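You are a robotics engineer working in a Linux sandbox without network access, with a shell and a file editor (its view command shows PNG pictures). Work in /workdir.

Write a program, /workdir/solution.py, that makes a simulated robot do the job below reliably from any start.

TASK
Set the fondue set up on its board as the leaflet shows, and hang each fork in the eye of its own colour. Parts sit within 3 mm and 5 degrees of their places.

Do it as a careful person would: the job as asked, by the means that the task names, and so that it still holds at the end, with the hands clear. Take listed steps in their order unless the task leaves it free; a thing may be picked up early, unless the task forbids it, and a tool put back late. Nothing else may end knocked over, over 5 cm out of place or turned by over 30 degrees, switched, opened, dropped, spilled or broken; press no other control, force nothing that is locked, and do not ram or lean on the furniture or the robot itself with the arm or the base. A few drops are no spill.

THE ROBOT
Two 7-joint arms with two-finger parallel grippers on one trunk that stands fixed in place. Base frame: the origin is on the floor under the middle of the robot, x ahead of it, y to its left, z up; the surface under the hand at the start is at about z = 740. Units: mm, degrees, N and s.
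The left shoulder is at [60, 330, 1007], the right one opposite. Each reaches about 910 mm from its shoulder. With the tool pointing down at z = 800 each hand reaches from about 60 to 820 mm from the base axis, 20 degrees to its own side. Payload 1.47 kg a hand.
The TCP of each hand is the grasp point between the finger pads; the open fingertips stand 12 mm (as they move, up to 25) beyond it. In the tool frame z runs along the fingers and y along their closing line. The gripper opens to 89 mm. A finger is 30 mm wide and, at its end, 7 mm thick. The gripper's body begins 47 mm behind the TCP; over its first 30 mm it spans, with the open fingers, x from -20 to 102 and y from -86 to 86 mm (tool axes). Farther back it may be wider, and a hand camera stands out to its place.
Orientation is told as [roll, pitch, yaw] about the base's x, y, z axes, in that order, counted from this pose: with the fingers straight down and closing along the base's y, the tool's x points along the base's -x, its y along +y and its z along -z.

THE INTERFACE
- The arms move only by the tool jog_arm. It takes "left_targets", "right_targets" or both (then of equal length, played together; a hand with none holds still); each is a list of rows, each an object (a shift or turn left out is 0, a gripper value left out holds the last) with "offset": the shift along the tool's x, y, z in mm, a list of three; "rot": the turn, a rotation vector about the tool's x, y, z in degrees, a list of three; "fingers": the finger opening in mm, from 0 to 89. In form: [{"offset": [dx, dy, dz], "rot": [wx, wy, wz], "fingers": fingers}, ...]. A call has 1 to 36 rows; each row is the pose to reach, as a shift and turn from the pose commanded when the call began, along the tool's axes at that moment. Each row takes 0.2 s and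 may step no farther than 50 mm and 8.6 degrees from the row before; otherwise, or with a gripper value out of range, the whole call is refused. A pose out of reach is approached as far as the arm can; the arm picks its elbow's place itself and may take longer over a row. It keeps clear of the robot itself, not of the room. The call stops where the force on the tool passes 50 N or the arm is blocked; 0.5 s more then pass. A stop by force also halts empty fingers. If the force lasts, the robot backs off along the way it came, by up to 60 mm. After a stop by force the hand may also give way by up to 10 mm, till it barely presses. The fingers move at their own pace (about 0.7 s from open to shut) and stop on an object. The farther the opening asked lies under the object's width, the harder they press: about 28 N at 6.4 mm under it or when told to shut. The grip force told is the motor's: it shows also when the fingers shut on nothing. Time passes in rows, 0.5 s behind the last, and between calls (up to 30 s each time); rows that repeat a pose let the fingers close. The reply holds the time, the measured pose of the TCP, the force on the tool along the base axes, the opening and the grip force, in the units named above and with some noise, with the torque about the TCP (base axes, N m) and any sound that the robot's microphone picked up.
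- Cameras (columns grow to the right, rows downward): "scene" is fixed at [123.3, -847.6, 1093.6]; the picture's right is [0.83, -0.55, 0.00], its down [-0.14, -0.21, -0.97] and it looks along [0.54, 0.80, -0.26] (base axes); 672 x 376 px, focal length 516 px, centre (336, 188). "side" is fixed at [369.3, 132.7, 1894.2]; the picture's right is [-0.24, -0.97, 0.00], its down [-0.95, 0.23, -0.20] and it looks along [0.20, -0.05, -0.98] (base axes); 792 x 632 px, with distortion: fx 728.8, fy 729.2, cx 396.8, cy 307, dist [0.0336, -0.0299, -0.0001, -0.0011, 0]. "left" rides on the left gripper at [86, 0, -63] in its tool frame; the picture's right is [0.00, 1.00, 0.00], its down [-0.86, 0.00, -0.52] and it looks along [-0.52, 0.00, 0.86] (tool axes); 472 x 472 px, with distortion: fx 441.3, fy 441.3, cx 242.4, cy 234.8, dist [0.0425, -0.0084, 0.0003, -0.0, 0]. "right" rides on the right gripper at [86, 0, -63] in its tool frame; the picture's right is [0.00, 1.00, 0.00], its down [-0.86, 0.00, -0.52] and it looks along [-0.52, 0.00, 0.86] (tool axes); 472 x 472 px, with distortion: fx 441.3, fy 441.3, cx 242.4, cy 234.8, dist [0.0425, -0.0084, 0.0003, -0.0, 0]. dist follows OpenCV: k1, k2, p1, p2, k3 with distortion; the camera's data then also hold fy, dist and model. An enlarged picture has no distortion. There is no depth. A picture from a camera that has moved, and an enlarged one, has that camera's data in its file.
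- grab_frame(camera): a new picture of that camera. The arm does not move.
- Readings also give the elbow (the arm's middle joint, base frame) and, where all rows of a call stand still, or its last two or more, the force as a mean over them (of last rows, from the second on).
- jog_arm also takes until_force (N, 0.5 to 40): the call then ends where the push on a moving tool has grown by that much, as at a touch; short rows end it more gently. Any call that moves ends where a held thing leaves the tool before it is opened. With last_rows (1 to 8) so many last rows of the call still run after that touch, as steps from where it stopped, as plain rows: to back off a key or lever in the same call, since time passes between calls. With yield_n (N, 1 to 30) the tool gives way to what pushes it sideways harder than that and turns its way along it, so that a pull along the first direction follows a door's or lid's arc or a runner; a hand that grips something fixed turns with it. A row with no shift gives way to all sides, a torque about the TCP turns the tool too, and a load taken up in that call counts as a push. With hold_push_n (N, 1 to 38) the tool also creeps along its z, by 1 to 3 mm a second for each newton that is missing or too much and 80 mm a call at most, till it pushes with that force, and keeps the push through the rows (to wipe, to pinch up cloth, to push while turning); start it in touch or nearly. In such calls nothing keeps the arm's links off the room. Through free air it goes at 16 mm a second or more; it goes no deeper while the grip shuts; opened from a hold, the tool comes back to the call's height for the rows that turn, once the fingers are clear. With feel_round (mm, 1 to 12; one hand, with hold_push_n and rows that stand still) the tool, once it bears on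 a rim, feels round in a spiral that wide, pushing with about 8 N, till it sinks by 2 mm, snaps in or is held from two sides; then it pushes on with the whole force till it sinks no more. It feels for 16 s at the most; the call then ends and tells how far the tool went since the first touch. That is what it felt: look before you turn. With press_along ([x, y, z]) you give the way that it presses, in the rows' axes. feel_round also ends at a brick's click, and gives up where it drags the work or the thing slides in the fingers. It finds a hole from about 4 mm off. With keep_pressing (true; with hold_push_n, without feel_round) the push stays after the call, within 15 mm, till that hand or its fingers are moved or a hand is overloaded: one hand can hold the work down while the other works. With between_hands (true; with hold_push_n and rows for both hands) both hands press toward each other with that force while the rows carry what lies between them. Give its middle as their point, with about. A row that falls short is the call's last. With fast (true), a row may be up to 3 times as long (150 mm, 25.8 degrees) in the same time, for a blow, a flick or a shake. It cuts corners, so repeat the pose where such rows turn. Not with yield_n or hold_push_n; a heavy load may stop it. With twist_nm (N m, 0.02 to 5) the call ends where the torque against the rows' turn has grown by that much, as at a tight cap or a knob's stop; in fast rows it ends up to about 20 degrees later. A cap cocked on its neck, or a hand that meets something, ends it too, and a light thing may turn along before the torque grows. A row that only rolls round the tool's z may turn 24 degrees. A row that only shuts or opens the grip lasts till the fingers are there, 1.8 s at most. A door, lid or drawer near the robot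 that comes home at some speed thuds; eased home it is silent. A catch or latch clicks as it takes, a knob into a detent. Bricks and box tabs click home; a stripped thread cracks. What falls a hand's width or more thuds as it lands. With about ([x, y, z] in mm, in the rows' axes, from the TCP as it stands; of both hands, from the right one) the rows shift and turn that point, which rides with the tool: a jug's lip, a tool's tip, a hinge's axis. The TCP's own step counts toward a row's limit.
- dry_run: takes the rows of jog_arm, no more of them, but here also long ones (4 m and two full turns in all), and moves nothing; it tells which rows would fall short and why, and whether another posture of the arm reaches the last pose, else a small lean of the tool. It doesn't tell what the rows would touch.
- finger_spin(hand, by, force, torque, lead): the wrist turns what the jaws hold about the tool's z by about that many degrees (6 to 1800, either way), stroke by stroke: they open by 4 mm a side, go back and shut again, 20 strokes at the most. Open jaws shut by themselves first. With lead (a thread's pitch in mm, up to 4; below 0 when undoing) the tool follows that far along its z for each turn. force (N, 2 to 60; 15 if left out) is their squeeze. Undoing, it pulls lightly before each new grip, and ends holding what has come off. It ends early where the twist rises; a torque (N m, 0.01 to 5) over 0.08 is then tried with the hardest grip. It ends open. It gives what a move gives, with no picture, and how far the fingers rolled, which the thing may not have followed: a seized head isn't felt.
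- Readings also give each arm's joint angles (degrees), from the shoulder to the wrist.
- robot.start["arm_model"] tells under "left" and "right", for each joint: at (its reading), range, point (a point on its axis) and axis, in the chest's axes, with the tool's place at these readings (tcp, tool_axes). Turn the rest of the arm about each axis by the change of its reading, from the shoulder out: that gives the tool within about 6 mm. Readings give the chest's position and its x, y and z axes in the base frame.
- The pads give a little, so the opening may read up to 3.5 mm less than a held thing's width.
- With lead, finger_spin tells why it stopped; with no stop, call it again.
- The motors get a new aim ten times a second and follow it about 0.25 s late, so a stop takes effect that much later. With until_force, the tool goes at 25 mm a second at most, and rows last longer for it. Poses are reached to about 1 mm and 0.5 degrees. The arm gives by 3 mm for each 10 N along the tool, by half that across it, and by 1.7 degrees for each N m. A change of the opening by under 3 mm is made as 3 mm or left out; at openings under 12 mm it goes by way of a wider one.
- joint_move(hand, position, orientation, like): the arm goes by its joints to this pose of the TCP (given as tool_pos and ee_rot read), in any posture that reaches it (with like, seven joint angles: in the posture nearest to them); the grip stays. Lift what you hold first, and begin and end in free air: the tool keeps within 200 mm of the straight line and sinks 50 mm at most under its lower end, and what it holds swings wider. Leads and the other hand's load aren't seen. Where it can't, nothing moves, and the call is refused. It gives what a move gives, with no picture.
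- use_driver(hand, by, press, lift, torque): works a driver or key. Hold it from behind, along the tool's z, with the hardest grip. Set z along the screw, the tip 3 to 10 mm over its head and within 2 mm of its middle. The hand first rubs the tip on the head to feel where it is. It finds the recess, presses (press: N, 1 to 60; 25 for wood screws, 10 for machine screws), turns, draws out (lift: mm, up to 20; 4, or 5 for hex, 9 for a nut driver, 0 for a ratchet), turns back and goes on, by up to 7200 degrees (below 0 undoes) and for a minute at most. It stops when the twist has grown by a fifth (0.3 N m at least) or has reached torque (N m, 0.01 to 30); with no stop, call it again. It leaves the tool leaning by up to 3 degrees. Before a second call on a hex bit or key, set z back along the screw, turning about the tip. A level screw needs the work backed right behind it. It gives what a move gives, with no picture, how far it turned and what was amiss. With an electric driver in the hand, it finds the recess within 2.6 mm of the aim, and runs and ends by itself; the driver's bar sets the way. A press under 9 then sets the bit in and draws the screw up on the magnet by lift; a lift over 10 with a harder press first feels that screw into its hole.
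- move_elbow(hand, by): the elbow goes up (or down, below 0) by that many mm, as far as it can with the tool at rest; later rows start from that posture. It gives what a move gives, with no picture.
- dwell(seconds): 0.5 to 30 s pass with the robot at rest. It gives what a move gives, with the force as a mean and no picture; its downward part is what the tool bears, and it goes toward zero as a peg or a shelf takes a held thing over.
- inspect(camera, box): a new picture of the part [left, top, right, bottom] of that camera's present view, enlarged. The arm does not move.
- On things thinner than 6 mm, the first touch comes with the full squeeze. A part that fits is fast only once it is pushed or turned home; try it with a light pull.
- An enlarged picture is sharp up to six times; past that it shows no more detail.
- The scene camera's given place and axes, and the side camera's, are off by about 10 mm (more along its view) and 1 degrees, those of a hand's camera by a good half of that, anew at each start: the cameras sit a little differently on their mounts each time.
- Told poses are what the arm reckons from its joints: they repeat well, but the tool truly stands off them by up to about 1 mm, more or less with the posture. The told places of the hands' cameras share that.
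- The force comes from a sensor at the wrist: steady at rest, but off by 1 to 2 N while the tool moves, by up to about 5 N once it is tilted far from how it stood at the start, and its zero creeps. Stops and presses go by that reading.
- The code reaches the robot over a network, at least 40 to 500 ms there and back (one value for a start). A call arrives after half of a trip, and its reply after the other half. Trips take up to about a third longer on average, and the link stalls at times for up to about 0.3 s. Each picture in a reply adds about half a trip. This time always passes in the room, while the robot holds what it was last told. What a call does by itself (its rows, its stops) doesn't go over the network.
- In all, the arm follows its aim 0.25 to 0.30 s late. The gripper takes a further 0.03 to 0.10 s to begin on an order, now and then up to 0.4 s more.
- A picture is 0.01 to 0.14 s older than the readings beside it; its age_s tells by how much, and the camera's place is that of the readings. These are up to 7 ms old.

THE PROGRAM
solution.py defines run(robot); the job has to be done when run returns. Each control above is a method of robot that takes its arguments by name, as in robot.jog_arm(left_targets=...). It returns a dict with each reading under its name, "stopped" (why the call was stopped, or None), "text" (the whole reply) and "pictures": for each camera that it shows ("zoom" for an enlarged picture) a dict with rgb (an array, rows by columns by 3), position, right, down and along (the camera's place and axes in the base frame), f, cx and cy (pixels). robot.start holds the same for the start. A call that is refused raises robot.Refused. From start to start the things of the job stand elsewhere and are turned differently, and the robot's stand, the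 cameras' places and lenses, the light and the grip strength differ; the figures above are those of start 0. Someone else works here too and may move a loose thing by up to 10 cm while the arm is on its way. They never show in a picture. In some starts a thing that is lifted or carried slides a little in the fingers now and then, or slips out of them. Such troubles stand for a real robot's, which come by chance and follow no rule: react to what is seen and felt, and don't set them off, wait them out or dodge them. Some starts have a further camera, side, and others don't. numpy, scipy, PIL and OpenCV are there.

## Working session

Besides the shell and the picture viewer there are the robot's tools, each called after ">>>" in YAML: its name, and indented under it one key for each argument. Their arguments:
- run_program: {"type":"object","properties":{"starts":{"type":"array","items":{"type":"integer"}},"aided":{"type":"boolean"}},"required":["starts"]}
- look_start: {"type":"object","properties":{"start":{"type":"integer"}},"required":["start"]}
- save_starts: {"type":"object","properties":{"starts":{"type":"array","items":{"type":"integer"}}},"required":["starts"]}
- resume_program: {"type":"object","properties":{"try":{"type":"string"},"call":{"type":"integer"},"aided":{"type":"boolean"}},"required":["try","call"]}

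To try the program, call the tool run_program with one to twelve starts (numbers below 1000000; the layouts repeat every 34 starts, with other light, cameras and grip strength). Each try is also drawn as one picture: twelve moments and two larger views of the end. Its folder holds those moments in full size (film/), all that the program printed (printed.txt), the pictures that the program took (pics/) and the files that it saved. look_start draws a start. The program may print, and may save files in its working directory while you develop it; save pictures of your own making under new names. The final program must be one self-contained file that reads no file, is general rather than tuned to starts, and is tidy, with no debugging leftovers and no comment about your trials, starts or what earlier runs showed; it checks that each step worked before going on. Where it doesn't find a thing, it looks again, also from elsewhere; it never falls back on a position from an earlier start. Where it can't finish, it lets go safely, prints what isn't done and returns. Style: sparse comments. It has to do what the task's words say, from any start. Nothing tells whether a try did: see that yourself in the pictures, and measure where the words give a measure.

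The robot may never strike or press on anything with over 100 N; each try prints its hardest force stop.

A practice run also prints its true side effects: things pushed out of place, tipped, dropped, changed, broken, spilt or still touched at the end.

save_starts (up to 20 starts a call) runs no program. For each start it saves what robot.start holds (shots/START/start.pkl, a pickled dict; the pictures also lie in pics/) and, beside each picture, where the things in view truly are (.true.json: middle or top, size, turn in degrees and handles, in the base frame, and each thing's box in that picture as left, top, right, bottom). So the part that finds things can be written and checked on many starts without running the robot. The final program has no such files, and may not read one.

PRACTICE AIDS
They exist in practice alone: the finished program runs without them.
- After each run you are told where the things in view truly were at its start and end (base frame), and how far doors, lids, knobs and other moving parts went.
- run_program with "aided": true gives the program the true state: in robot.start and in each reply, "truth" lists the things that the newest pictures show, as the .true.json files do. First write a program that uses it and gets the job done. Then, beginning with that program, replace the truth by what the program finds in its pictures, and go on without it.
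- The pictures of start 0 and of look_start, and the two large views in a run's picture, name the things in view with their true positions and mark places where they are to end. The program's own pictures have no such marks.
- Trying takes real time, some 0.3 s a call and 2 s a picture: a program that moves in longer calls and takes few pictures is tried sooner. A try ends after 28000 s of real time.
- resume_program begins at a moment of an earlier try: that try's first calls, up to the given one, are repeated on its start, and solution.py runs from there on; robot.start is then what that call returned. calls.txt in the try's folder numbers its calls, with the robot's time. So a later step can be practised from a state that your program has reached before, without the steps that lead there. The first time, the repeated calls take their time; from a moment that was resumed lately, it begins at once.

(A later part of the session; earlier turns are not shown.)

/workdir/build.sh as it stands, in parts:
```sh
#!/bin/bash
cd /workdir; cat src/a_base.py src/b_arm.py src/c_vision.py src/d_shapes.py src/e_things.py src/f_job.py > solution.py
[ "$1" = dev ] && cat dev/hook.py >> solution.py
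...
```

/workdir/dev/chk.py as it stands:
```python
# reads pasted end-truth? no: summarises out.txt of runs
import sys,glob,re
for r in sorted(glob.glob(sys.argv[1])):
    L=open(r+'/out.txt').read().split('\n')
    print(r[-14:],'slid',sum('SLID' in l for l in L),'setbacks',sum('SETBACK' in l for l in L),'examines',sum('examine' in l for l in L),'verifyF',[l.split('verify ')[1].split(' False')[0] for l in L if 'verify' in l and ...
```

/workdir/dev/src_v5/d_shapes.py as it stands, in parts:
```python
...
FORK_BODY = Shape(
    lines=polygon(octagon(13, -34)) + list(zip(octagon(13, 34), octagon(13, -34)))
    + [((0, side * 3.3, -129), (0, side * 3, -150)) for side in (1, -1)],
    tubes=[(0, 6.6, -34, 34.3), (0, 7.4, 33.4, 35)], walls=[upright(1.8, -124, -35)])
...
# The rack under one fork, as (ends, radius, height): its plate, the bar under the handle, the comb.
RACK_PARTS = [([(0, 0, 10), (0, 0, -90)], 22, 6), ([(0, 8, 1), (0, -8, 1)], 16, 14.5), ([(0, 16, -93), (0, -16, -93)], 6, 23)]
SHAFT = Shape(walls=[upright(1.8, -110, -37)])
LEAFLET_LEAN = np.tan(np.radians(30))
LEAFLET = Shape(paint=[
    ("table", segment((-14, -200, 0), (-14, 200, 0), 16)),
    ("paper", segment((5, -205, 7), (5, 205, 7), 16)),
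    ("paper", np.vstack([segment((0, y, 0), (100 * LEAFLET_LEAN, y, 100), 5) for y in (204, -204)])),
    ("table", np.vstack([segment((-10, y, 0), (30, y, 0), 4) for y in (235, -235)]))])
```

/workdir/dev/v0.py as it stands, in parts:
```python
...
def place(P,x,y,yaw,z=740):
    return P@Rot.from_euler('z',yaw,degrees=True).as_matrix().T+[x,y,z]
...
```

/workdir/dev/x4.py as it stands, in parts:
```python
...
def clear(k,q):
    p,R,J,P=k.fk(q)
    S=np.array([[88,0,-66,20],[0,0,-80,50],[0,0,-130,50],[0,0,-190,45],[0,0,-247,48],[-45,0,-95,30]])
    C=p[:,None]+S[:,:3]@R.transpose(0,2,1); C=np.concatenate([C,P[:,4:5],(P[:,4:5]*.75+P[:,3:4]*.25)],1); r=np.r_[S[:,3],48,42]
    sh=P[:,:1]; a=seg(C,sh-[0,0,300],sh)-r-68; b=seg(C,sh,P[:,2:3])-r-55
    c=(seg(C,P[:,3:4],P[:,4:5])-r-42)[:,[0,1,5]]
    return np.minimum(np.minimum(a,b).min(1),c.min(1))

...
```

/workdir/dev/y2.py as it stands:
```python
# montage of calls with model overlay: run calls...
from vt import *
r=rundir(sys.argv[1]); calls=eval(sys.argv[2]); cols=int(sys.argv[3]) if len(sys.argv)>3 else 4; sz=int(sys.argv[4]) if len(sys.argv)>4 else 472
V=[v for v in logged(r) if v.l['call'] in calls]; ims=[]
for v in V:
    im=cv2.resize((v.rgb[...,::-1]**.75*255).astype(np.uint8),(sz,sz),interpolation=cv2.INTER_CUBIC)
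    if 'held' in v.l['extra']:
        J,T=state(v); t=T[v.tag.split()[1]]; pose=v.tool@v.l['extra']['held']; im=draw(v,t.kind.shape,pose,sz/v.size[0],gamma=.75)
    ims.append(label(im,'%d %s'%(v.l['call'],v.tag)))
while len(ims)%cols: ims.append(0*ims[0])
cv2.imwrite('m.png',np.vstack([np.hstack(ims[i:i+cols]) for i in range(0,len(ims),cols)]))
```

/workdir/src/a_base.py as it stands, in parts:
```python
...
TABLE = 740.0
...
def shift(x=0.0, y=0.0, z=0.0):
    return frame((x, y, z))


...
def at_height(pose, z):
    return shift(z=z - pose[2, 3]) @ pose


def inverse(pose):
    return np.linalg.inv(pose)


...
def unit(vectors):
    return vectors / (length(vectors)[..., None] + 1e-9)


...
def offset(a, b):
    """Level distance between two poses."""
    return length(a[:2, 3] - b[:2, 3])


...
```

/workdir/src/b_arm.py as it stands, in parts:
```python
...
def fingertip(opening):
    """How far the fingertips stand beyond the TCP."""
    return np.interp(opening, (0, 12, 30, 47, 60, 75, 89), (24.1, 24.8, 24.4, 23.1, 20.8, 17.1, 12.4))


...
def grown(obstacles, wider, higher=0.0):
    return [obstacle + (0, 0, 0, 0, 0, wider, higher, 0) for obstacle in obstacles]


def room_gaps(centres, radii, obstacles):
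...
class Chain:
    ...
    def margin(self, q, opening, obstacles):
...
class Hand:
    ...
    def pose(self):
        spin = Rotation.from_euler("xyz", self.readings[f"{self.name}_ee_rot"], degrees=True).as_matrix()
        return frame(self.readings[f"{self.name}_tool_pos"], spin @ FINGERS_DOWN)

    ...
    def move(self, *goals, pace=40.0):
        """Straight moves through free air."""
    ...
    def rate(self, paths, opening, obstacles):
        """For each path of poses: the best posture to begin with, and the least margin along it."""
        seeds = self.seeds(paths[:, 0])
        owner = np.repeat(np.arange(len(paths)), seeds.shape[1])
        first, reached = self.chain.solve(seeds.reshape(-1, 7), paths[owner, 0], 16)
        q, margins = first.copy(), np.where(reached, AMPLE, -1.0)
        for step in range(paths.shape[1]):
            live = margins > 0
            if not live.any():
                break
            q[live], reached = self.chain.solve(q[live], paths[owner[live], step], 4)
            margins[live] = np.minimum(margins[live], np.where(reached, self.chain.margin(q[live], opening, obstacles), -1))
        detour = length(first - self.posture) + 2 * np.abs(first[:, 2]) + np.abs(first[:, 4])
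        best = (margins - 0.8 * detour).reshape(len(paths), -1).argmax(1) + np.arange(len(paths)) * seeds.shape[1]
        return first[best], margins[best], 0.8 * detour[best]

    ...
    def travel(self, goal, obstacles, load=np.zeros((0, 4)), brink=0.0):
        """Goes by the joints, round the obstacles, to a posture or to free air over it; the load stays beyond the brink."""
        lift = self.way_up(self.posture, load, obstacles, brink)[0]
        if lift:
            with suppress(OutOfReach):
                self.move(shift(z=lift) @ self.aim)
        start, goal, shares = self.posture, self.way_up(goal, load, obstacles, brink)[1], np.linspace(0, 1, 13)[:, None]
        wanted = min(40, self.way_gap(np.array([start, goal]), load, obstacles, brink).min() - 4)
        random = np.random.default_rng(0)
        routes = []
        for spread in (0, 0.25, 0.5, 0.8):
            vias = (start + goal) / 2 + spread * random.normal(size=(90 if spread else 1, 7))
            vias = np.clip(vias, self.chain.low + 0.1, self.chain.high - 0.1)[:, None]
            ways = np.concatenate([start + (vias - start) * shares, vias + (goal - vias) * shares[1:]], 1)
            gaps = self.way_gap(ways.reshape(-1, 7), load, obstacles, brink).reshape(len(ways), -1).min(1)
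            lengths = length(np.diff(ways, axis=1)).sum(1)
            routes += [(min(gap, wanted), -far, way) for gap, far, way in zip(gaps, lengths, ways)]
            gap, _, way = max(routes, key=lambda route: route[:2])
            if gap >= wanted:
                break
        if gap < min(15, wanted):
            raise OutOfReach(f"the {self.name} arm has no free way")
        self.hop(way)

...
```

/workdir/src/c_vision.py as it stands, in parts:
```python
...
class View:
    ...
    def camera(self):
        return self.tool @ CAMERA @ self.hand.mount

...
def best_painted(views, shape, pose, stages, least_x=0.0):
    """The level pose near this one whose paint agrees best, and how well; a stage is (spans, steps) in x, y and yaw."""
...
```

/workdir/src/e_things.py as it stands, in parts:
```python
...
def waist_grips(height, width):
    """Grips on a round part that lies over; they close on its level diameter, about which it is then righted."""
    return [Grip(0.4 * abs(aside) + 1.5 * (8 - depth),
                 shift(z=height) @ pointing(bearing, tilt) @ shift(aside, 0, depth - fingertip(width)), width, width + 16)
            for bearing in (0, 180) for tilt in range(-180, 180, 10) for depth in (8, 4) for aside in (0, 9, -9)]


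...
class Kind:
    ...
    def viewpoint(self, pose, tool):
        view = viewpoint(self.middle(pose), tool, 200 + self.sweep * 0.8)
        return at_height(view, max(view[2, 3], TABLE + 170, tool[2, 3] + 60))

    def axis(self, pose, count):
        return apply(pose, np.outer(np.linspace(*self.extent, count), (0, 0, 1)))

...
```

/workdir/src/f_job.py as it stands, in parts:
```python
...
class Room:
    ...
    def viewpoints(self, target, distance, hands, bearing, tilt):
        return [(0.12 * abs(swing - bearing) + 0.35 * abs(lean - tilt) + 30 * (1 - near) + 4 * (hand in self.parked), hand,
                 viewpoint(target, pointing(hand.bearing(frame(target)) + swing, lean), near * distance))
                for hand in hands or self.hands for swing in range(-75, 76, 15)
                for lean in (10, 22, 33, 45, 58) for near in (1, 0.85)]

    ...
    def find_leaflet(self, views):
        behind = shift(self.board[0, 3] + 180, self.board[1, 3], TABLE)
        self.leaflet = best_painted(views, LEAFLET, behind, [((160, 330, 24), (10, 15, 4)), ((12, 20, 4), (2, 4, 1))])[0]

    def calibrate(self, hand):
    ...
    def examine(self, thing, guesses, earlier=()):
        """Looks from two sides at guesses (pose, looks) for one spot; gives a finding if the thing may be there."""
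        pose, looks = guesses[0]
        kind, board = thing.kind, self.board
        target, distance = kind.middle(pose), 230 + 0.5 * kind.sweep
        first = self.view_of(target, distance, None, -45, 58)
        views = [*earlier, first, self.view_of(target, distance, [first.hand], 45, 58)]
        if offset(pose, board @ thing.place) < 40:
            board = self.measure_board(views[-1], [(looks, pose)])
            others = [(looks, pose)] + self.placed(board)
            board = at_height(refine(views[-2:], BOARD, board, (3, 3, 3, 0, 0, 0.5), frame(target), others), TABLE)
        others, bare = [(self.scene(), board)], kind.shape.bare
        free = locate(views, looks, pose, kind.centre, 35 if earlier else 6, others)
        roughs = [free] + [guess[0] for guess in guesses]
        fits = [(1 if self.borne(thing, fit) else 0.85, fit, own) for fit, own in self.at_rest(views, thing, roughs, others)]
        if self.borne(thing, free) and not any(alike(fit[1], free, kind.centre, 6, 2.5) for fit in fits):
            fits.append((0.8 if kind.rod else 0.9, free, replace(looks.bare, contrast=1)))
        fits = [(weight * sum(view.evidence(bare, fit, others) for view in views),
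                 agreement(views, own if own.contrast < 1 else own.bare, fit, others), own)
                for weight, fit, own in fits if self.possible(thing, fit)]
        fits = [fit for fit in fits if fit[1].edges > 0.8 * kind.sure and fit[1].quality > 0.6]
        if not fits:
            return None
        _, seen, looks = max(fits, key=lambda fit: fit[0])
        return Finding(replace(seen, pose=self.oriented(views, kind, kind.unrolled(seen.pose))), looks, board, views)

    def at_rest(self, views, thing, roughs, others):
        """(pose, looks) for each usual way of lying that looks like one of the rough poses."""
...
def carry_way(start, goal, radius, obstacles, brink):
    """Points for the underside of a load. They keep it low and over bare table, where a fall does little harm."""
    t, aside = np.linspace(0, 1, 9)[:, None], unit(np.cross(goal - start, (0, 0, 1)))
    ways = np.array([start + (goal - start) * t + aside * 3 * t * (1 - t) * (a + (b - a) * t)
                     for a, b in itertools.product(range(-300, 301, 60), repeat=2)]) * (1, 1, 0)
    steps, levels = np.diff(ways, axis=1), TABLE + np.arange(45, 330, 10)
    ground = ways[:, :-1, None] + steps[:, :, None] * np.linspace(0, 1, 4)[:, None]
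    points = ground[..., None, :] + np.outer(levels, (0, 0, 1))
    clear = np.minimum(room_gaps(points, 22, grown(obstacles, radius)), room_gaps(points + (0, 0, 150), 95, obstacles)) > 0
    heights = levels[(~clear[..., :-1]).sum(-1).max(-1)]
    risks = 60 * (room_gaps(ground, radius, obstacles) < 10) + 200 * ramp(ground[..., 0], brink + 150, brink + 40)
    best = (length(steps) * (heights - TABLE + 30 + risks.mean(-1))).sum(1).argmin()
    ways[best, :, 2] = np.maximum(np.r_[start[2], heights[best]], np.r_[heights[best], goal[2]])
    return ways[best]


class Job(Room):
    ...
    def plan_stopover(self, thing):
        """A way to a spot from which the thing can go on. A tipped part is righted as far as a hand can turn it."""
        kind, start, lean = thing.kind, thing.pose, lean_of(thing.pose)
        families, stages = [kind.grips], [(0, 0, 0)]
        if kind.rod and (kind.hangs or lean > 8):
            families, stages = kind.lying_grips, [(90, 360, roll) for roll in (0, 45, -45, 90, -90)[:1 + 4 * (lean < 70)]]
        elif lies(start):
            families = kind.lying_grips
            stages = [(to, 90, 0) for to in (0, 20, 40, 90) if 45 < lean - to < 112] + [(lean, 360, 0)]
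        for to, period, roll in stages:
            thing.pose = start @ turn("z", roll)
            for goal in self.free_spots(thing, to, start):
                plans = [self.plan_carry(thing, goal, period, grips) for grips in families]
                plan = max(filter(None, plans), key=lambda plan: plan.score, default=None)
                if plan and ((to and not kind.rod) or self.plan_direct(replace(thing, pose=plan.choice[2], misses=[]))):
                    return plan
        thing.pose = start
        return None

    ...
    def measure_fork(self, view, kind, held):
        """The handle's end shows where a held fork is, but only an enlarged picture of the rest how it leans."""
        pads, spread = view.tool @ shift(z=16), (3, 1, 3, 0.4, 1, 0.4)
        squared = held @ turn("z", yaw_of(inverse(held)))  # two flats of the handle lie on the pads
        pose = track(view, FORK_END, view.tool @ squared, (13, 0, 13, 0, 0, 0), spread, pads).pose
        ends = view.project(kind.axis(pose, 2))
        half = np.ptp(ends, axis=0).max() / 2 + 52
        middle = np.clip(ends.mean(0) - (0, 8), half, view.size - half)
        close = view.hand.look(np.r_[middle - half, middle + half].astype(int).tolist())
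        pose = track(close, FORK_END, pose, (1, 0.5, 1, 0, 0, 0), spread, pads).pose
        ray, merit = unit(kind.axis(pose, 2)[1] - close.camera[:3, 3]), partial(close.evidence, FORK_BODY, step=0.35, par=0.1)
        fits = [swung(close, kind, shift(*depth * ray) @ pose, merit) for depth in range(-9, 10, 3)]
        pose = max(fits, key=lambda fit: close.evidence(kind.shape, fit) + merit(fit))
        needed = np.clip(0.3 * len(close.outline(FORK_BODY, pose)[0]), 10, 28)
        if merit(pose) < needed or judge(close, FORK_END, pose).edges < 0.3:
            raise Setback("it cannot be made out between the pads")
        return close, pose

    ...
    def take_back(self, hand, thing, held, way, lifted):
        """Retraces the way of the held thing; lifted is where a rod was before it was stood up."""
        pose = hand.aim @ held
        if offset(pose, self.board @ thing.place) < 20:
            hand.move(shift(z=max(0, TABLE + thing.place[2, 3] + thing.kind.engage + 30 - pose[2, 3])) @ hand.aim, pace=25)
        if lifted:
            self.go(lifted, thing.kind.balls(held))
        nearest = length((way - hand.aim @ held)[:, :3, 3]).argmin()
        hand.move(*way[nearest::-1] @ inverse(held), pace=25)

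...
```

```bash
cd /workdir && python - <<'EOF'
def sub(p,a,b):
    s=open(p).read(); assert s.count(a)==1,(p,a); open(p,'w').write(s.replace(a,b))
sub('src/b_arm.py',"""            margins[live] = np.minimum(margins[live], np.where(reached, self.chain.margin(q[live], opening, obstacles), -1))
""","""            here = np.where(reached, self.chain.margin(q[live], opening, obstacles), -1)
            margins[live] = np.minimum(margins[live], here)
""")
sub('src/b_arm.py','''"""Goes by the joints, round the obstacles, to a posture or to free air over it; the load stays beyond the brink."""''',
 '''"""Goes by the joints, round the obstacles, to a posture or the free air over it; loads stay over the table."""''')
sub('src/d_shapes.py',"16, 14.5), ([(0, 16, -93)","16, 14.5),\n              ([(0, 16, -93)")
sub('src/e_things.py',"depth - fingertip(width)), width, width + 16)","depth - fingertip(width)),\n                 width, width + 16)")
sub('src/f_job.py',"""4 * (hand in self.parked), hand,
                 viewpoint(target,""","""4 * (hand in self.parked),
                 hand, viewpoint(target,""")
sub('src/f_job.py',"""        self.leaflet = best_painted(views, LEAFLET, behind, [((160, 330, 24), (10, 15, 4)), ((12, 20, 4), (2, 4, 1))])[0]
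""","""        stages = [((160, 330, 24), (10, 15, 4)), ((12, 20, 4), (2, 4, 1))]
        self.leaflet = best_painted(views, LEAFLET, behind, stages)[0]
""")
sub('src/f_job.py',"fit, own) for fit, own in self.at_rest(","fit, own)\n                for fit, own in self.at_rest(")
sub('src/f_job.py',"""    clear = np.minimum(room_gaps(points, 22, grown(obstacles, radius)), room_gaps(points + (0, 0, 150), 95, obstacles)) > 0
""","""    clear = (room_gaps(points, 22, grown(obstacles, radius)) > 0) & (room_gaps(points + (0, 0, 150), 95, obstacles) > 0)
""")
sub('src/f_job.py',"""            families, stages = kind.lying_grips, [(90, 360, roll) for roll in (0, 45, -45, 90, -90)[:1 + 4 * (lean < 70)]]
""","""            families = kind.lying_grips
            stages = [(90, 360, roll) for roll in ((0, 45, -45, 90, -90) if lean < 70 else (0,))]
""")
sub('src/f_job.py',"""        ray, merit = unit(kind.axis(pose, 2)[1] - close.camera[:3, 3]), partial(close.evidence, FORK_BODY, step=0.35, par=0.1)
""","""        ray = unit(kind.axis(pose, 2)[1] - close.camera[:3, 3])
        merit = partial(close.evidence, FORK_BODY, step=0.35, par=0.1)
""")
sub('src/f_job.py',"""        pose = hand.aim @ held
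        if offset(pose, self.board @ thing.place) < 20:
            hand.move(shift(z=max(0, TABLE + thing.place[2, 3] + thing.kind.engage + 30 - pose[2, 3])) @ hand.aim, pace=25)
""","""        pose, clear = hand.aim @ held, self.board @ thing.place @ shift(z=thing.kind.engage + 30)
        if offset(pose, clear) < 20 and pose[2, 3] < clear[2, 3]:
            hand.move(at_height(pose, clear[2, 3]) @ inverse(held), pace=25)
""")
EOF
./build.sh dev; awk 'length>120{print FILENAME": "FNR": "length}' src/*.py; rm -rf dev/src_v6; cp -r src dev/src_v6
```

```text
(no output)
```

>>> run_program:
  starts: [100,101,102,103,104,105]
  aided: true

```text
start 100: the program ran to its end; ended at 744 s after 429 calls; force stops 0; side effects: none; picture: runs/030_start100/film.png
truly, at the start (base frame, mm): fondue board middle [535.0, 0.0, 812.0], turned -90.0 degrees; stove leg middle [670.0, -203.0, 785.0], turned -109.0 degrees; stove leg middle [657.0, -241.0, 785.0], turned -109.0 degrees; stove leg middle [644.0, -279.0, 785.0], turned -109.0 degrees; burner bowl middle [387.0, -96.0, 753.0], turned -65.0 degrees; fuel tin middle [321.0, 2.0, 756.0], turned -125.0 degrees; burner cover middle [303.0, -231.0, 747.0], turned -38.0 degrees; burner snuffer middle [413.0, -502.0, 752.0], turned 27.0 degrees; stove ring middle [394.0, 263.0, 756.0], turned -113.0 degrees; fondue pot middle [642.0, 436.0, 775.0], turned 100.0 degrees; splash guard middle [598.0, 260.0, 753.0], turned -83.0 degrees; red fondue fork middle [462.0, -333.0, 761.0], turned -97.0 degrees; yellow fondue fork middle [474.0, -232.0, 761.0], turned -97.0 degrees; green fondue fork middle [454.0, -401.0, 761.0], turned -97.0 degrees; blue fondue fork middle [466.0, -300.0, 761.0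], turned -97.0 degrees; white fondue fork middle [470.0, -266.0, 761.0], turned -97.0 degrees
truly, at the end (base frame, mm): fondue board middle [535.0, 0.0, 812.0], turned -90.0 degrees; stove leg middle [503.0, 9.0, 800.0], turned -84.0 degrees; stove leg middle [504.0, 116.0, 800.0], turned -73.0 degrees; stove leg middle [597.0, 61.0, 800.0], turned -108.0 degrees; burner bowl middle [535.0, 62.0, 773.0], turned -43.0 degrees; fuel tin middle [535.0, 62.0, 780.0], turned -103.0 degrees; burner cover middle [535.0, 62.0, 793.0], turned -1.0 degrees; burner snuffer middle [535.0, 62.0, 806.0], turned 93.0 degrees; stove ring middle [545.0, 62.0, 834.0], turned -90.0 degrees; fondue pot middle [504.0, 61.0, 865.0], turned -90.0 degrees; splash guard middle [534.0, 62.0, 902.0], turned -105.0 degrees; red fondue fork middle [535.0, -136.0, 862.0], turned 112.0 degrees; yellow fondue fork middle [566.0, -119.0, 862.0], turned 113.0 degrees; green fondue fork middle [565.0, -82.0, 862.0], turned 101.0 degrees; blue fondue fork middle [535.0, -65.0, 862.0], turned 119.0 degrees; white fondue fork middle [504.0, -83.0, 862.0], turned 119.0 degrees
The fondue set is up.
rss 501 time 744

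start 101: the program ran to its end; ended at 803 s after 470 calls; force stops 0; side effects: none; picture: runs/030_start101/film.png
truly, at the start (base frame, mm): fondue board middle [671.0, 44.0, 812.0], turned -93.0 degrees; stove leg middle [741.0, -190.0, 785.0], turned -90.0 degrees; stove leg middle [741.0, -230.0, 785.0], turned -90.0 degrees; stove leg middle [741.0, -270.0, 785.0], turned -90.0 degrees; burner bowl middle [512.0, 179.0, 753.0], turned -60.0 degrees; fuel tin middle [437.0, -253.0, 756.0], turned -127.0 degrees; burner cover middle [464.0, -26.0, 747.0], turned 69.0 degrees; burner snuffer middle [649.0, -411.0, 752.0], turned 4.0 degrees; stove ring middle [528.0, 337.0, 756.0], turned -89.0 degrees; fondue pot middle [704.0, 521.0, 775.0], turned -105.0 degrees; splash guard middle [756.0, 324.0, 753.0], turned -84.0 degrees; red fondue fork middle [590.0, -277.0, 761.0], turned -82.0 degrees; yellow fondue fork middle [577.0, -176.0, 761.0], turned -82.0 degrees; green fondue fork middle [599.0, -345.0, 761.0], turned -82.0 degrees; blue fondue fork middle [586.0, -244.0, 761.0], turned -82.0 degrees; white fondue fork middle [581.0, -210.0, 761.0], turned -82.0 degrees
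truly, at the end (base frame, mm): fondue board middle [671.0, 44.0, 812.0], turned -93.0 degrees; stove leg middle [735.0, 103.0, 800.0], turned -40.0 degrees; stove leg middle [640.0, 54.0, 800.0], turned -125.0 degrees; stove leg middle [645.0, 161.0, 800.0], turned -57.0 degrees; burner bowl middle [673.0, 106.0, 773.0], turned -62.0 degrees; fuel tin middle [674.0, 105.0, 780.0], turned -90.0 degrees; burner cover middle [674.0, 105.0, 793.0], turned 90.0 degrees; burner snuffer middle [674.0, 106.0, 806.0], turned 47.0 degrees; stove ring middle [683.0, 106.0, 834.0], turned -93.0 degrees; fondue pot middle [643.0, 107.0, 865.0], turned -92.0 degrees; splash guard middle [673.0, 105.0, 901.0], turned -104.0 degrees; red fondue fork middle [665.0, -93.0, 862.0], turned 111.0 degrees; yellow fondue fork middle [697.0, -76.0, 862.0], turned 112.0 degrees; green fondue fork middle [699.0, -40.0, 862.0], turned 100.0 degrees; blue fondue fork middle [669.0, -20.0, 862.0], turned 117.0 degrees; white fondue fork middle [636.0, -37.0, 862.0], turned 117.0 degrees
[175]   lower hover leg_2 HIGH 14.1 [0.3, -0.7, -0.4]
[399]    [stopped] left the tool moved [ 11. -40. 171.] gap 0.0
[400]   SETBACK look white_fork in transfer: slip 
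[414]   found white fork loose rel [ 206.  -103.6 -159. ] lean 90.0 yaw 103.1 err[-1.1  0.  -0. ] 
The fondue set is up.
rss 496 time 803

start 102: the program ran to its end; ended at 1079 s after 586 calls; force stops 0; side effects: none; picture: runs/030_start102/film.png
truly, at the start (base frame, mm): fondue board middle [680.0, -10.0, 812.0], turned -87.0 degrees; stove leg middle [733.0, -222.0, 785.0], turned -72.0 degrees; stove leg middle [745.0, -260.0, 785.0], turned -72.0 degrees; stove leg middle [757.0, -298.0, 785.0], turned -72.0 degrees; burner bowl middle [453.0, 136.0, 753.0], turned -83.0 degrees; fuel tin middle [519.0, -90.0, 756.0], turned 99.0 degrees; burner cover middle [447.0, 3.0, 747.0], turned -14.0 degrees; burner snuffer middle [751.0, -472.0, 752.0], turned 34.0 degrees; stove ring middle [484.0, 261.0, 756.0], turned -94.0 degrees; fondue pot middle [589.0, 451.0, 775.0], turned -74.0 degrees; splash guard middle [694.0, 250.0, 753.0], turned -104.0 degrees; red fondue fork middle [531.0, -314.0, 761.0], turned -93.0 degrees; yellow fondue fork middle [537.0, -213.0, 761.0], turned -93.0 degrees; green fondue fork middle [528.0, -382.0, 761.0], turned -93.0 degrees; blue fondue fork middle [533.0, -280.0, 761.0], turned -93.0 degrees; white fondue fork middle [535.0, -247.0, 761.0], turned -93.0 degrees
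truly, at the end (base frame, mm): fondue board middle [680.0, -10.0, 812.0], turned -87.0 degrees; stove leg middle [739.0, 55.0, 800.0], turned -52.0 degrees; stove leg middle [649.0, -3.0, 800.0], turned -79.0 degrees; stove leg middle [643.0, 104.0, 800.0], turned -68.0 degrees; burner bowl middle [677.0, 52.0, 773.0], turned -141.0 degrees; fuel tin middle [677.0, 51.0, 780.0], turned 117.0 degrees; burner cover middle [677.0, 51.0, 793.0], turned 61.0 degrees; burner snuffer middle [677.0, 51.0, 806.0], turned 107.0 degrees; stove ring middle [687.0, 52.0, 834.0], turned -87.0 degrees; fondue pot middle [647.0, 50.0, 864.0], turned -87.0 degrees; splash guard middle [678.0, 52.0, 901.0], turned -99.0 degrees; red fondue fork middle [688.0, -147.0, 862.0], turned 91.0 degrees; yellow fondue fork middle [717.0, -126.0, 862.0], turned 122.0 degrees; green fondue fork middle [716.0, -90.0, 862.0], turned 95.0 degrees; blue fondue fork middle [684.0, -74.0, 862.0], turned 128.0 degrees; white fondue fork middle [654.0, -92.0, 862.0], turned 126.0 degrees
[107]    [stopped] left the tool moved [26.  6. 45.] gap 0.0
[108]   SETBACK look burner_cover in transfer: slip 
[123]   found burner cover loose rel [  33.7 -224.5  -46. ] lean 0.0 yaw 87.2 err[ 0.2 -0.3  0. ] 
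[307]   SETBACK look splash_guard in pick: the fingers closed to 0 mm 
[320]   found splash guard loose rel [-195.   -47.3 -149. ] lean 0.0 yaw 87.2 err[-0.  -0.2  0. ] 
[356]   SETBACK look green_fork in pick: the right hand fell short by 34 mm and 0 degr 
[369]   found green fork loose rel [ 276.1 -258.7 -159. ] lean 90.0 yaw 83.9 err[-0.5 -0.4 -0. ] 
[460]    [stopped] left the tool moved [  1.   0. 122.] gap 0.0
[461]   SETBACK look red_fork in transfer: slip 
[476]   found red fork loose rel [ 148.9 -234.7 -159. ] lean 90.0 yaw 81.7 err[-0.4  0.4 -0. ] 
[544]    [stopped] left the tool moved [ 0. -0. 85.] gap 0.0
[545]   SETBACK look purple_fork in transfer: slip 
[560]   found purple fork loose rel [ 205.4 -195.5 -159. ] lean 90.0 yaw 84.1  
The fondue set is up.
rss 490 time 1079

start 103: the program ran to its end; ended at 1210 s after 704 calls; force stops 0; side effects: none; picture: runs/030_start103/film.png
truly, at the start (base frame, mm): fondue board middle [547.0, 43.0, 812.0], turned -92.0 degrees; stove leg middle [618.0, -180.0, 785.0], turned -63.0 degrees; stove leg middle [636.0, -216.0, 785.0], turned -63.0 degrees; stove leg middle [654.0, -252.0, 785.0], turned -63.0 degrees; burner bowl middle [338.0, 67.0, 753.0], turned 159.0 degrees; fuel tin middle [316.0, -130.0, 756.0], turned 5.0 degrees; burner cover middle [380.0, -40.0, 747.0], turned 74.0 degrees; burner snuffer middle [648.0, -346.0, 752.0], turned 32.0 degrees; stove ring middle [457.0, 346.0, 756.0], turned -77.0 degrees; fondue pot middle [575.0, 557.0, 775.0], turned -168.0 degrees; splash guard middle [677.0, 342.0, 753.0], turned -12.0 degrees; red fondue fork middle [451.0, -312.0, 761.0], turned -102.0 degrees; yellow fondue fork middle [473.0, -212.0, 761.0], turned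 -102.0 degrees; green fondue fork middle [437.0, -378.0, 761.0], turned -102.0 degrees; blue fondue fork middle [459.0, -279.0, 761.0], turned -102.0 degrees; white fondue fork middle [466.0, -245.0, 761.0], turned -102.0 degrees
truly, at the end (base frame, mm): fondue board middle [547.0, 43.0, 812.0], turned -92.0 degrees; stove leg middle [611.0, 103.0, 800.0], turned -43.0 degrees; stove leg middle [519.0, 159.0, 800.0], turned -40.0 degrees; stove leg middle [516.0, 52.0, 800.0], turned -61.0 degrees; burner bowl middle [549.0, 104.0, 773.0], turned 177.0 degrees; fuel tin middle [550.0, 104.0, 780.0], turned 41.0 degrees; burner cover middle [550.0, 105.0, 793.0], turned 39.0 degrees; burner snuffer middle [550.0, 106.0, 806.0], turned 75.0 degrees; stove ring middle [559.0, 104.0, 834.0], turned -92.0 degrees; fondue pot middle [519.0, 104.0, 864.0], turned -91.0 degrees; splash guard middle [549.0, 104.0, 901.0], turned -38.0 degrees; red fondue fork middle [543.0, -94.0, 862.0], turned 116.0 degrees; yellow fondue fork middle [576.0, -78.0, 862.0], turned 132.0 degrees; green fondue fork middle [577.0, -42.0, 862.0], turned 120.0 degrees; blue fondue fork middle [547.0, -22.0, 862.0], turned 138.0 degrees; white fondue fork middle [515.0, -40.0, 862.0], turned 123.0 degrees
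[188]   lower hover leg_1 HIGH 24.3 [1.0, -0.2, 0.7]
[193]   lower hover leg_1 HIGH 24.7 [1.4, -0.4, 1.2]
[198]   lower hover leg_1 HIGH 25.0 [1.4, 0.1, 0.8]
[199]   SETBACK hover leg_1 in deliver: it does not go in 
[207]   set down leg 1 [ 619.5 -180.7  745. ] lean 0
[230]   found leg 1 loose rel [282.5  16.5 -15. ] lean 0.0 yaw 91.7 err[-0.4 -0.4 -0. ] 
[334]   SETBACK examine leg_3 in examine: the right hand fell short by 12 mm and 1 degr 
[399]   found leg 3 loose rel [298.2 147.5 -15. ] lean 0.0 yaw 97.4 err[0.2 0.9 0. ] 
[613]   SETBACK sight white_fork in sight: it cannot be made out between the pads 0.76/1.00 0.64/1.00
[620]   set down white fork [ 411.  -232.5  761. ] lean 90
[633]   found white fork loose rel [ 197.3  -95.7 -159. ] lean 90.0 yaw 81.1 err[ 0.5  0.8 -0. ] 
The fondue set is up.
rss 493 time 1210

start 104: the program ran to its end; ended at 959 s after 507 calls; force stops 0; side effects: none; picture: runs/030_start104/film.png
truly, at the start (base frame, mm): fondue board middle [679.0, -60.0, 812.0], turned -87.0 degrees; stove leg middle [758.0, -285.0, 785.0], turned -94.0 degrees; stove leg middle [755.0, -325.0, 785.0], turned -94.0 degrees; stove leg middle [752.0, -365.0, 785.0], turned -94.0 degrees; burner bowl middle [400.0, -62.0, 753.0], turned 59.0 degrees; fuel tin middle [491.0, 8.0, 756.0], turned 99.0 degrees; burner cover middle [524.0, -126.0, 747.0], turned -2.0 degrees; burner snuffer middle [671.0, -505.0, 752.0], turned -142.0 degrees; stove ring middle [504.0, 207.0, 756.0], turned -54.0 degrees; fondue pot middle [688.0, 434.0, 775.0], turned 173.0 degrees; splash guard middle [683.0, 213.0, 753.0], turned -92.0 degrees; red fondue fork middle [523.0, -403.0, 761.0], turned -87.0 degrees; yellow fondue fork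 middle [518.0, -301.0, 761.0], turned -87.0 degrees; green fondue fork middle [526.0, -471.0, 761.0], turned -87.0 degrees; blue fondue fork middle [521.0, -369.0, 761.0], turned -87.0 degrees; white fondue fork middle [519.0, -335.0, 761.0], turned -87.0 degrees
truly, at the end (base frame, mm): fondue board middle [679.0, -60.0, 812.0], turned -87.0 degrees; stove leg middle [642.0, 54.0, 800.0], turned -5.0 degrees; stove leg middle [647.0, -53.0, 800.0], turned -130.0 degrees; stove leg middle [737.0, 5.0, 800.0], turned -65.0 degrees; burner bowl middle [675.0, 2.0, 773.0], turned 80.0 degrees; fuel tin middle [676.0, 1.0, 780.0], turned 108.0 degrees; burner cover middle [676.0, 2.0, 793.0], turned 14.0 degrees; burner snuffer middle [677.0, 2.0, 806.0], turned -69.0 degrees; stove ring middle [685.0, 3.0, 834.0], turned -87.0 degrees; fondue pot middle [645.0, 0.0, 864.0], turned -86.0 degrees; splash guard middle [677.0, 2.0, 901.0], turned -110.0 degrees; red fondue fork middle [688.0, -197.0, 862.0], turned 87.0 degrees; yellow fondue fork middle [718.0, -176.0, 862.0], turned 88.0 degrees; green fondue fork middle [714.0, -140.0, 862.0], turned 107.0 degrees; blue fondue fork middle [683.0, -124.0, 862.0], turned 123.0 degrees; white fondue fork middle [653.0, -144.0, 862.0], turned 107.0 degrees
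[235]   SETBACK look pot in pick: the fingers closed to 0 mm 
[249]   found pot loose rel [  21. -440.  -90.] lean 0.0 yaw -100.1 err[ 1.4 -1.  -0. ] 
[321]    [stopped] left the tool moved [ -1.  -0. 170.] gap 0.0
[322]   SETBACK look green_fork in transfer: slip 
[336]   found green fork loose rel [ 318.1 -269.8 -159. ] lean 90.0 yaw 90.0 err[-1.  -0.1 -0. ] 
The fondue set is up.
rss 499 time 959

start 105: the program ran to its end; ended at 898 s after 468 calls; force stops 0; side effects: none; picture: runs/030_start105/film.png
truly, at the start (base frame, mm): fondue board middle [660.0, -50.0, 812.0], turned -90.0 degrees; stove leg middle [722.0, -305.0, 785.0], turned -96.0 degrees; stove leg middle [717.0, -345.0, 785.0], turned -96.0 degrees; stove leg middle [713.0, -384.0, 785.0], turned -96.0 degrees; burner bowl middle [495.0, -41.0, 753.0], turned 170.0 degrees; fuel tin middle [455.0, -179.0, 756.0], turned -111.0 degrees; burner cover middle [495.0, 59.0, 747.0], turned -7.0 degrees; burner snuffer middle [749.0, -563.0, 752.0], turned 147.0 degrees; stove ring middle [484.0, 214.0, 756.0], turned -88.0 degrees; fondue pot middle [641.0, 409.0, 775.0], turned 96.0 degrees; splash guard middle [709.0, 235.0, 753.0], turned -86.0 degrees; red fondue fork middle [556.0, -360.0, 761.0], turned -102.0 degrees; yellow fondue fork middle [577.0, -260.0, 761.0], turned -102.0 degrees; green fondue fork middle [541.0, -426.0, 761.0], turned -102.0 degrees; blue fondue fork middle [563.0, -327.0, 761.0], turned -102.0 degrees; white fondue fork middle [570.0, -294.0, 761.0], turned -102.0 degrees
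truly, at the end (base frame, mm): fondue board middle [660.0, -50.0, 812.0], turned -90.0 degrees; stove leg middle [629.0, 65.0, 800.0], turned -95.0 degrees; stove leg middle [629.0, -42.0, 800.0], turned -101.0 degrees; stove leg middle [722.0, 12.0, 800.0], turned -64.0 degrees; burner bowl middle [660.0, 11.0, 773.0], turned -117.0 degrees; fuel tin middle [660.0, 12.0, 780.0], turned -87.0 degrees; burner cover middle [660.0, 12.0, 793.0], turned -4.0 degrees; burner snuffer middle [660.0, 12.0, 806.0], turned -134.0 degrees; stove ring middle [670.0, 12.0, 834.0], turned -90.0 degrees; fondue pot middle [628.0, 11.0, 864.0], turned -90.0 degrees; splash guard middle [661.0, 11.0, 901.0], turned -105.0 degrees; red fondue fork middle [660.0, -186.0, 862.0], turned 118.0 degrees; yellow fondue fork middle [691.0, -168.0, 862.0], turned 119.0 degrees; green fondue fork middle [691.0, -132.0, 862.0], turned 107.0 degrees; blue fondue fork middle [659.0, -114.0, 862.0], turned 110.0 degrees; white fondue fork middle [629.0, -132.0, 862.0], turned 124.0 degrees
[262]   found pot loose rel [ 2.8 -1.   0. ] lean 0.0 yaw 0.2 err[0.3 0.3 1. ] 
The fondue set is up.
rss 486 time 898
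```

```bash
cd /workdir; python dev/chk.py 'runs/030*'; awk -F'[][ ]' '$2>=170 && $2<=420' runs/030_start103/out.txt | cut -c1-170; awk -F'[][ ]' '$2>=345 && $2<=372' runs/030_start102/out.txt | cut -c1-170
```

```text
s/030_start100 slid 1 setbacks 0 examines 1 verifyF []
s/030_start101 slid 0 setbacks 1 examines 2 verifyF []
s/030_start102 slid 2 setbacks 5 examines 8 verifyF ['leg 1', 'leg 2']
s/030_start103 slid 2 setbacks 3 examines 16 verifyF ['white fork', 'purple fork']
s/030_start104 slid 1 setbacks 2 examines 4 verifyF ['leg 3']
s/030_start105 slid 1 setbacks 0 examines 3 verifyF ['leg 1']
[171 303s]   verify snuffer True 0.75/1.00 0.83/0.72 0.83/0.72 [-1.1  1.2  0. ] err[ 0.8 -0.4  0. ]
[171 303s] leg 1 right tilt 12 margin 30
[176 309s]   confirm 0.84/0.97 err[ 1.3 -0.5  0. ]
[178 311s]   confirm 0.78/0.94 err[ 1.5 -0.7  0. ]
[181 317s]   picked gap 11.9 force 27.7
[184 323s]   sight 0.36/0.97 0.59/1.00 0.62/1.00 held moved [  3.7  -0.8   7.7  -3.2 -11.7   0.1] SLID board [0.5 0.1] 1.2 err[ 4.5 -1.7  0. ]
[186 325s]   sight 0.33/1.00 0.39/1.00 0.61/1.00 held moved [-1.2  0.3  0.4  0.   0.   0. ]  board [0.5 0.2] 1.1 err[ 4.5 -1.6  0. ]
[188 329s]   lower hover leg_1 HIGH 24.3 [1.0, -0.2, 0.7]
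[191 331s]   sight 0.38/1.00 0.40/0.94 0.62/1.00 held moved [ 0.2 -0.1  0.3 -0.  -0.1  0. ]  board [0.2 0. ] 1.2 err[ 4.2 -1.7  0. ]
[193 334s]   lower hover leg_1 HIGH 24.7 [1.4, -0.4, 1.2]
[196 337s]   sight 0.32/1.00 0.22/0.95 0.63/1.00 held moved [ 0.   0.1  0.   0.   0.  -0. ]  board [0.3 0. ] 1.1 err[ 4.3 -1.7  0. ]
[198 340s]   lower hover leg_1 HIGH 25.0 [1.4, 0.1, 0.8]
[199 342s]   SETBACK hover leg_1 in deliver: it does not go in 
[207 360s]   set down leg 1 [ 619.5 -180.7  745. ] lean 0
[214 372s] board found [544.4 -57.4 740. ] -91.9 err[ 0.9 -0.5 -0. ] 0.82/1.00
[230 396s]   examine leg 1 2 [ 619. -181.  780.] e0.79 p0.93 lean 0 err[-0.4 -0.4 -0. ] 
[230 396s]   found leg 1 loose rel [282.5  16.5 -15. ] lean 0.0 yaw 91.7 err[-0.4 -0.4 -0. ] 
[230 396s] leg 1 left tilt 24 margin 29
[235 405s]   confirm 0.94/0.62 err[-0.5 -0.6  0. ]
[237 406s]   confirm 0.88/0.82 err[-0.7 -0.7  0. ]
[240 412s]   picked gap 11.9 force 27.9
[243 418s]   sight 0.47/0.92 0.49/0.92 0.54/1.00 held moved [-0.1  0.1  0.3  0.1 -0.2  0. ]  board [-0.8 -0.3] 0.1 err[ 0.  -0.8 -0. ]
[245 420s]   sight 0.49/0.92 0.50/0.92 0.52/1.00 held moved [ 0.1  0.1  0.1  0.1 -0.   0. ]  board [-0.6 -0.4] 0.1 err[ 0.2 -0.9 -0. ]
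[247 427s]   lower 0.5 [0.3, 0.5, 0.3]
[250 430s]   verify leg 1 True 0.56/1.00 0.67/0.49 0.69/0.48 [ 0.1 -0.3 -0. ] err[0.3 0.3 0. ]
[250 430s] leg 2 left tilt 24 margin 30
[255 437s]   confirm 0.89/0.70 err[ 0. -0.  0.]
[257 438s]   confirm 0.86/0.67 err[-0.   0.1  0. ]
[260 444s]   picked gap 11.9 force 28.1
[263 452s]   sight 0.55/0.92 0.55/0.92 0.77/1.00 held moved [ 0.1  0.1  0.7  0.  -0.2  0. ]  board [-1.1 -0.2] 0.0 err[-0.4 -0.7 -0. ]
[265 454s]   sight 0.49/0.92 0.49/0.92 0.61/1.00 held moved [ 0.1 -0.1  0.  -0.  -0.1 -0. ]  board [-1.  -0.3] 0.0 err[-0.3 -0.8 -0. ]
[267 460s]   lower 0.7 [-0.3, 0.4, 0.7]
[270 463s]   verify leg 2 True 0.71/1.00 0.69/0.47 0.71/0.51 [-0.  -0.3 -0. ] err[0.1 0.3 0. ]
[282 482s]   examine leg 3 1 [277. 314. 746.] None 
[291 497s]   examine leg 3 1 [461. 302. 766.] None 
[298 510s]   examine leg 3 2 [419. 399. 795.] None 
[311 532s]   examine leg 3 4 [637. -23. 746.] e0.39 p0.89 lean 90 err[ 27.7 -91.4 -14. ] 
[325 558s]   examine leg 3 1 [ 566. -114.  766.] None 
[334 568s]   SETBACK examine leg_3 in examine: the right hand fell short by 12 mm and 1 degr 
[348 592s]   examine leg 3 1 [277. 217. 746.] None 
[365 620s]   examine leg 3 3 [641. 168. 766.] None 
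[378 642s]   examine leg 3 3 [ 660. -196.  766.] None 
[385 650s]   examine leg 3 3 [ 668. -211.  746.] None 
[399 675s]   examine leg 3 3 [ 653. -252.  780.] e0.71 p0.89 lean 0 err[0.2 0.9 0. ] 
[399 675s]   found leg 3 loose rel [298.2 147.5 -15. ] lean 0.0 yaw 97.4 err[0.2 0.9 0. ] 
[399 675s] leg 3 right tilt 12 margin 29
[404 684s]   confirm 0.84/0.96 err[ 1.4 -0.1  0. ]
[406 685s]   confirm 0.82/0.95 err[1.6 0.2 0. ]
[409 691s]   picked gap 11.9 force 28.1
[412 698s]   sight 0.62/0.96 0.61/0.96 0.66/1.00 held moved [-0.6  0.2  0.2 -0.1 -0.2 -0. ]  board [ 0.6 -0.1] 1.1 err[ 3.3 -0.  -0. ]
[414 700s]   sight 0.47/0.96 0.61/0.88 0.43/1.00 held moved [ 0.1 -0.  -0.  -0.  -0.1 -0. ]  board [ 0.8 -0.1] 1.1 err[ 3.5  0.  -0. ]
[416 707s]   lower 0.1 [0.6, 0.3, 1.4]
[419 710s]   verify leg 3 True 0.63/1.00 0.61/0.88 0.61/0.88 [-0.4 -0.5 -0. ] err[-0.6  0.4  0. ]
[419 710s] stove ring left tilt 0 margin 30
[355 658s]   confirm 0.79/1.00 err[-0.9 -0.5  0. ]
[356 660s]   SETBACK look green_fork in pick: the right hand fell short by 34 mm and 0 degr 
[369 683s]   examine green fork 6 [ 470. -379.  767.] e0.82 p1.00 lean 90 err[-0.5 -0.4 -0. ] 
[369 683s]   found green fork loose rel [ 276.1 -258.7 -159. ] lean 90.0 yaw 83.9 err[-0.5 -0.4 -0. ] 
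[369 683s] green fork right tilt 34 margin 10
```

```bash
cd /workdir; head -5 runs/030_start103/out.txt | cut -c1-200; cd dev; OMP_NUM_THREADS=1 python y2.py ../runs/030_start103 '[184,186,191,196]+list(range(1,30))' 4 400
```

```text
[26 34s] board found [538.4 -58.7 740. ] -91.2 err[-5.1 -1.8  0. ] 0.60/1.00 0.92/1.00 0.22/0.53 0.80/1.00
[42 63s] mount right [-1.6 -8.3  5.3  0.  -0.  -0.5] err[ 3.9 -0.7  0. ] 0.85/1.00 0.85/1.00 0.78/1.00 0.83/1.00 0.87/0.94
[60 95s] mount left [ 3.3 -2.6 -6.7  0.4  0.1 -0.2] err[ 0.8 -0.5  0. ] 0.93/1.00 0.83/1.00 0.82/1.00 0.75/1.00 0.86/1.00 0.87/0.98
[92 164s] brink [np.float64(284.0) leaflet [746.8  21.3] missing ['leg 3'] 
[92 164s] burner bowl left tilt 0 margin 28
```

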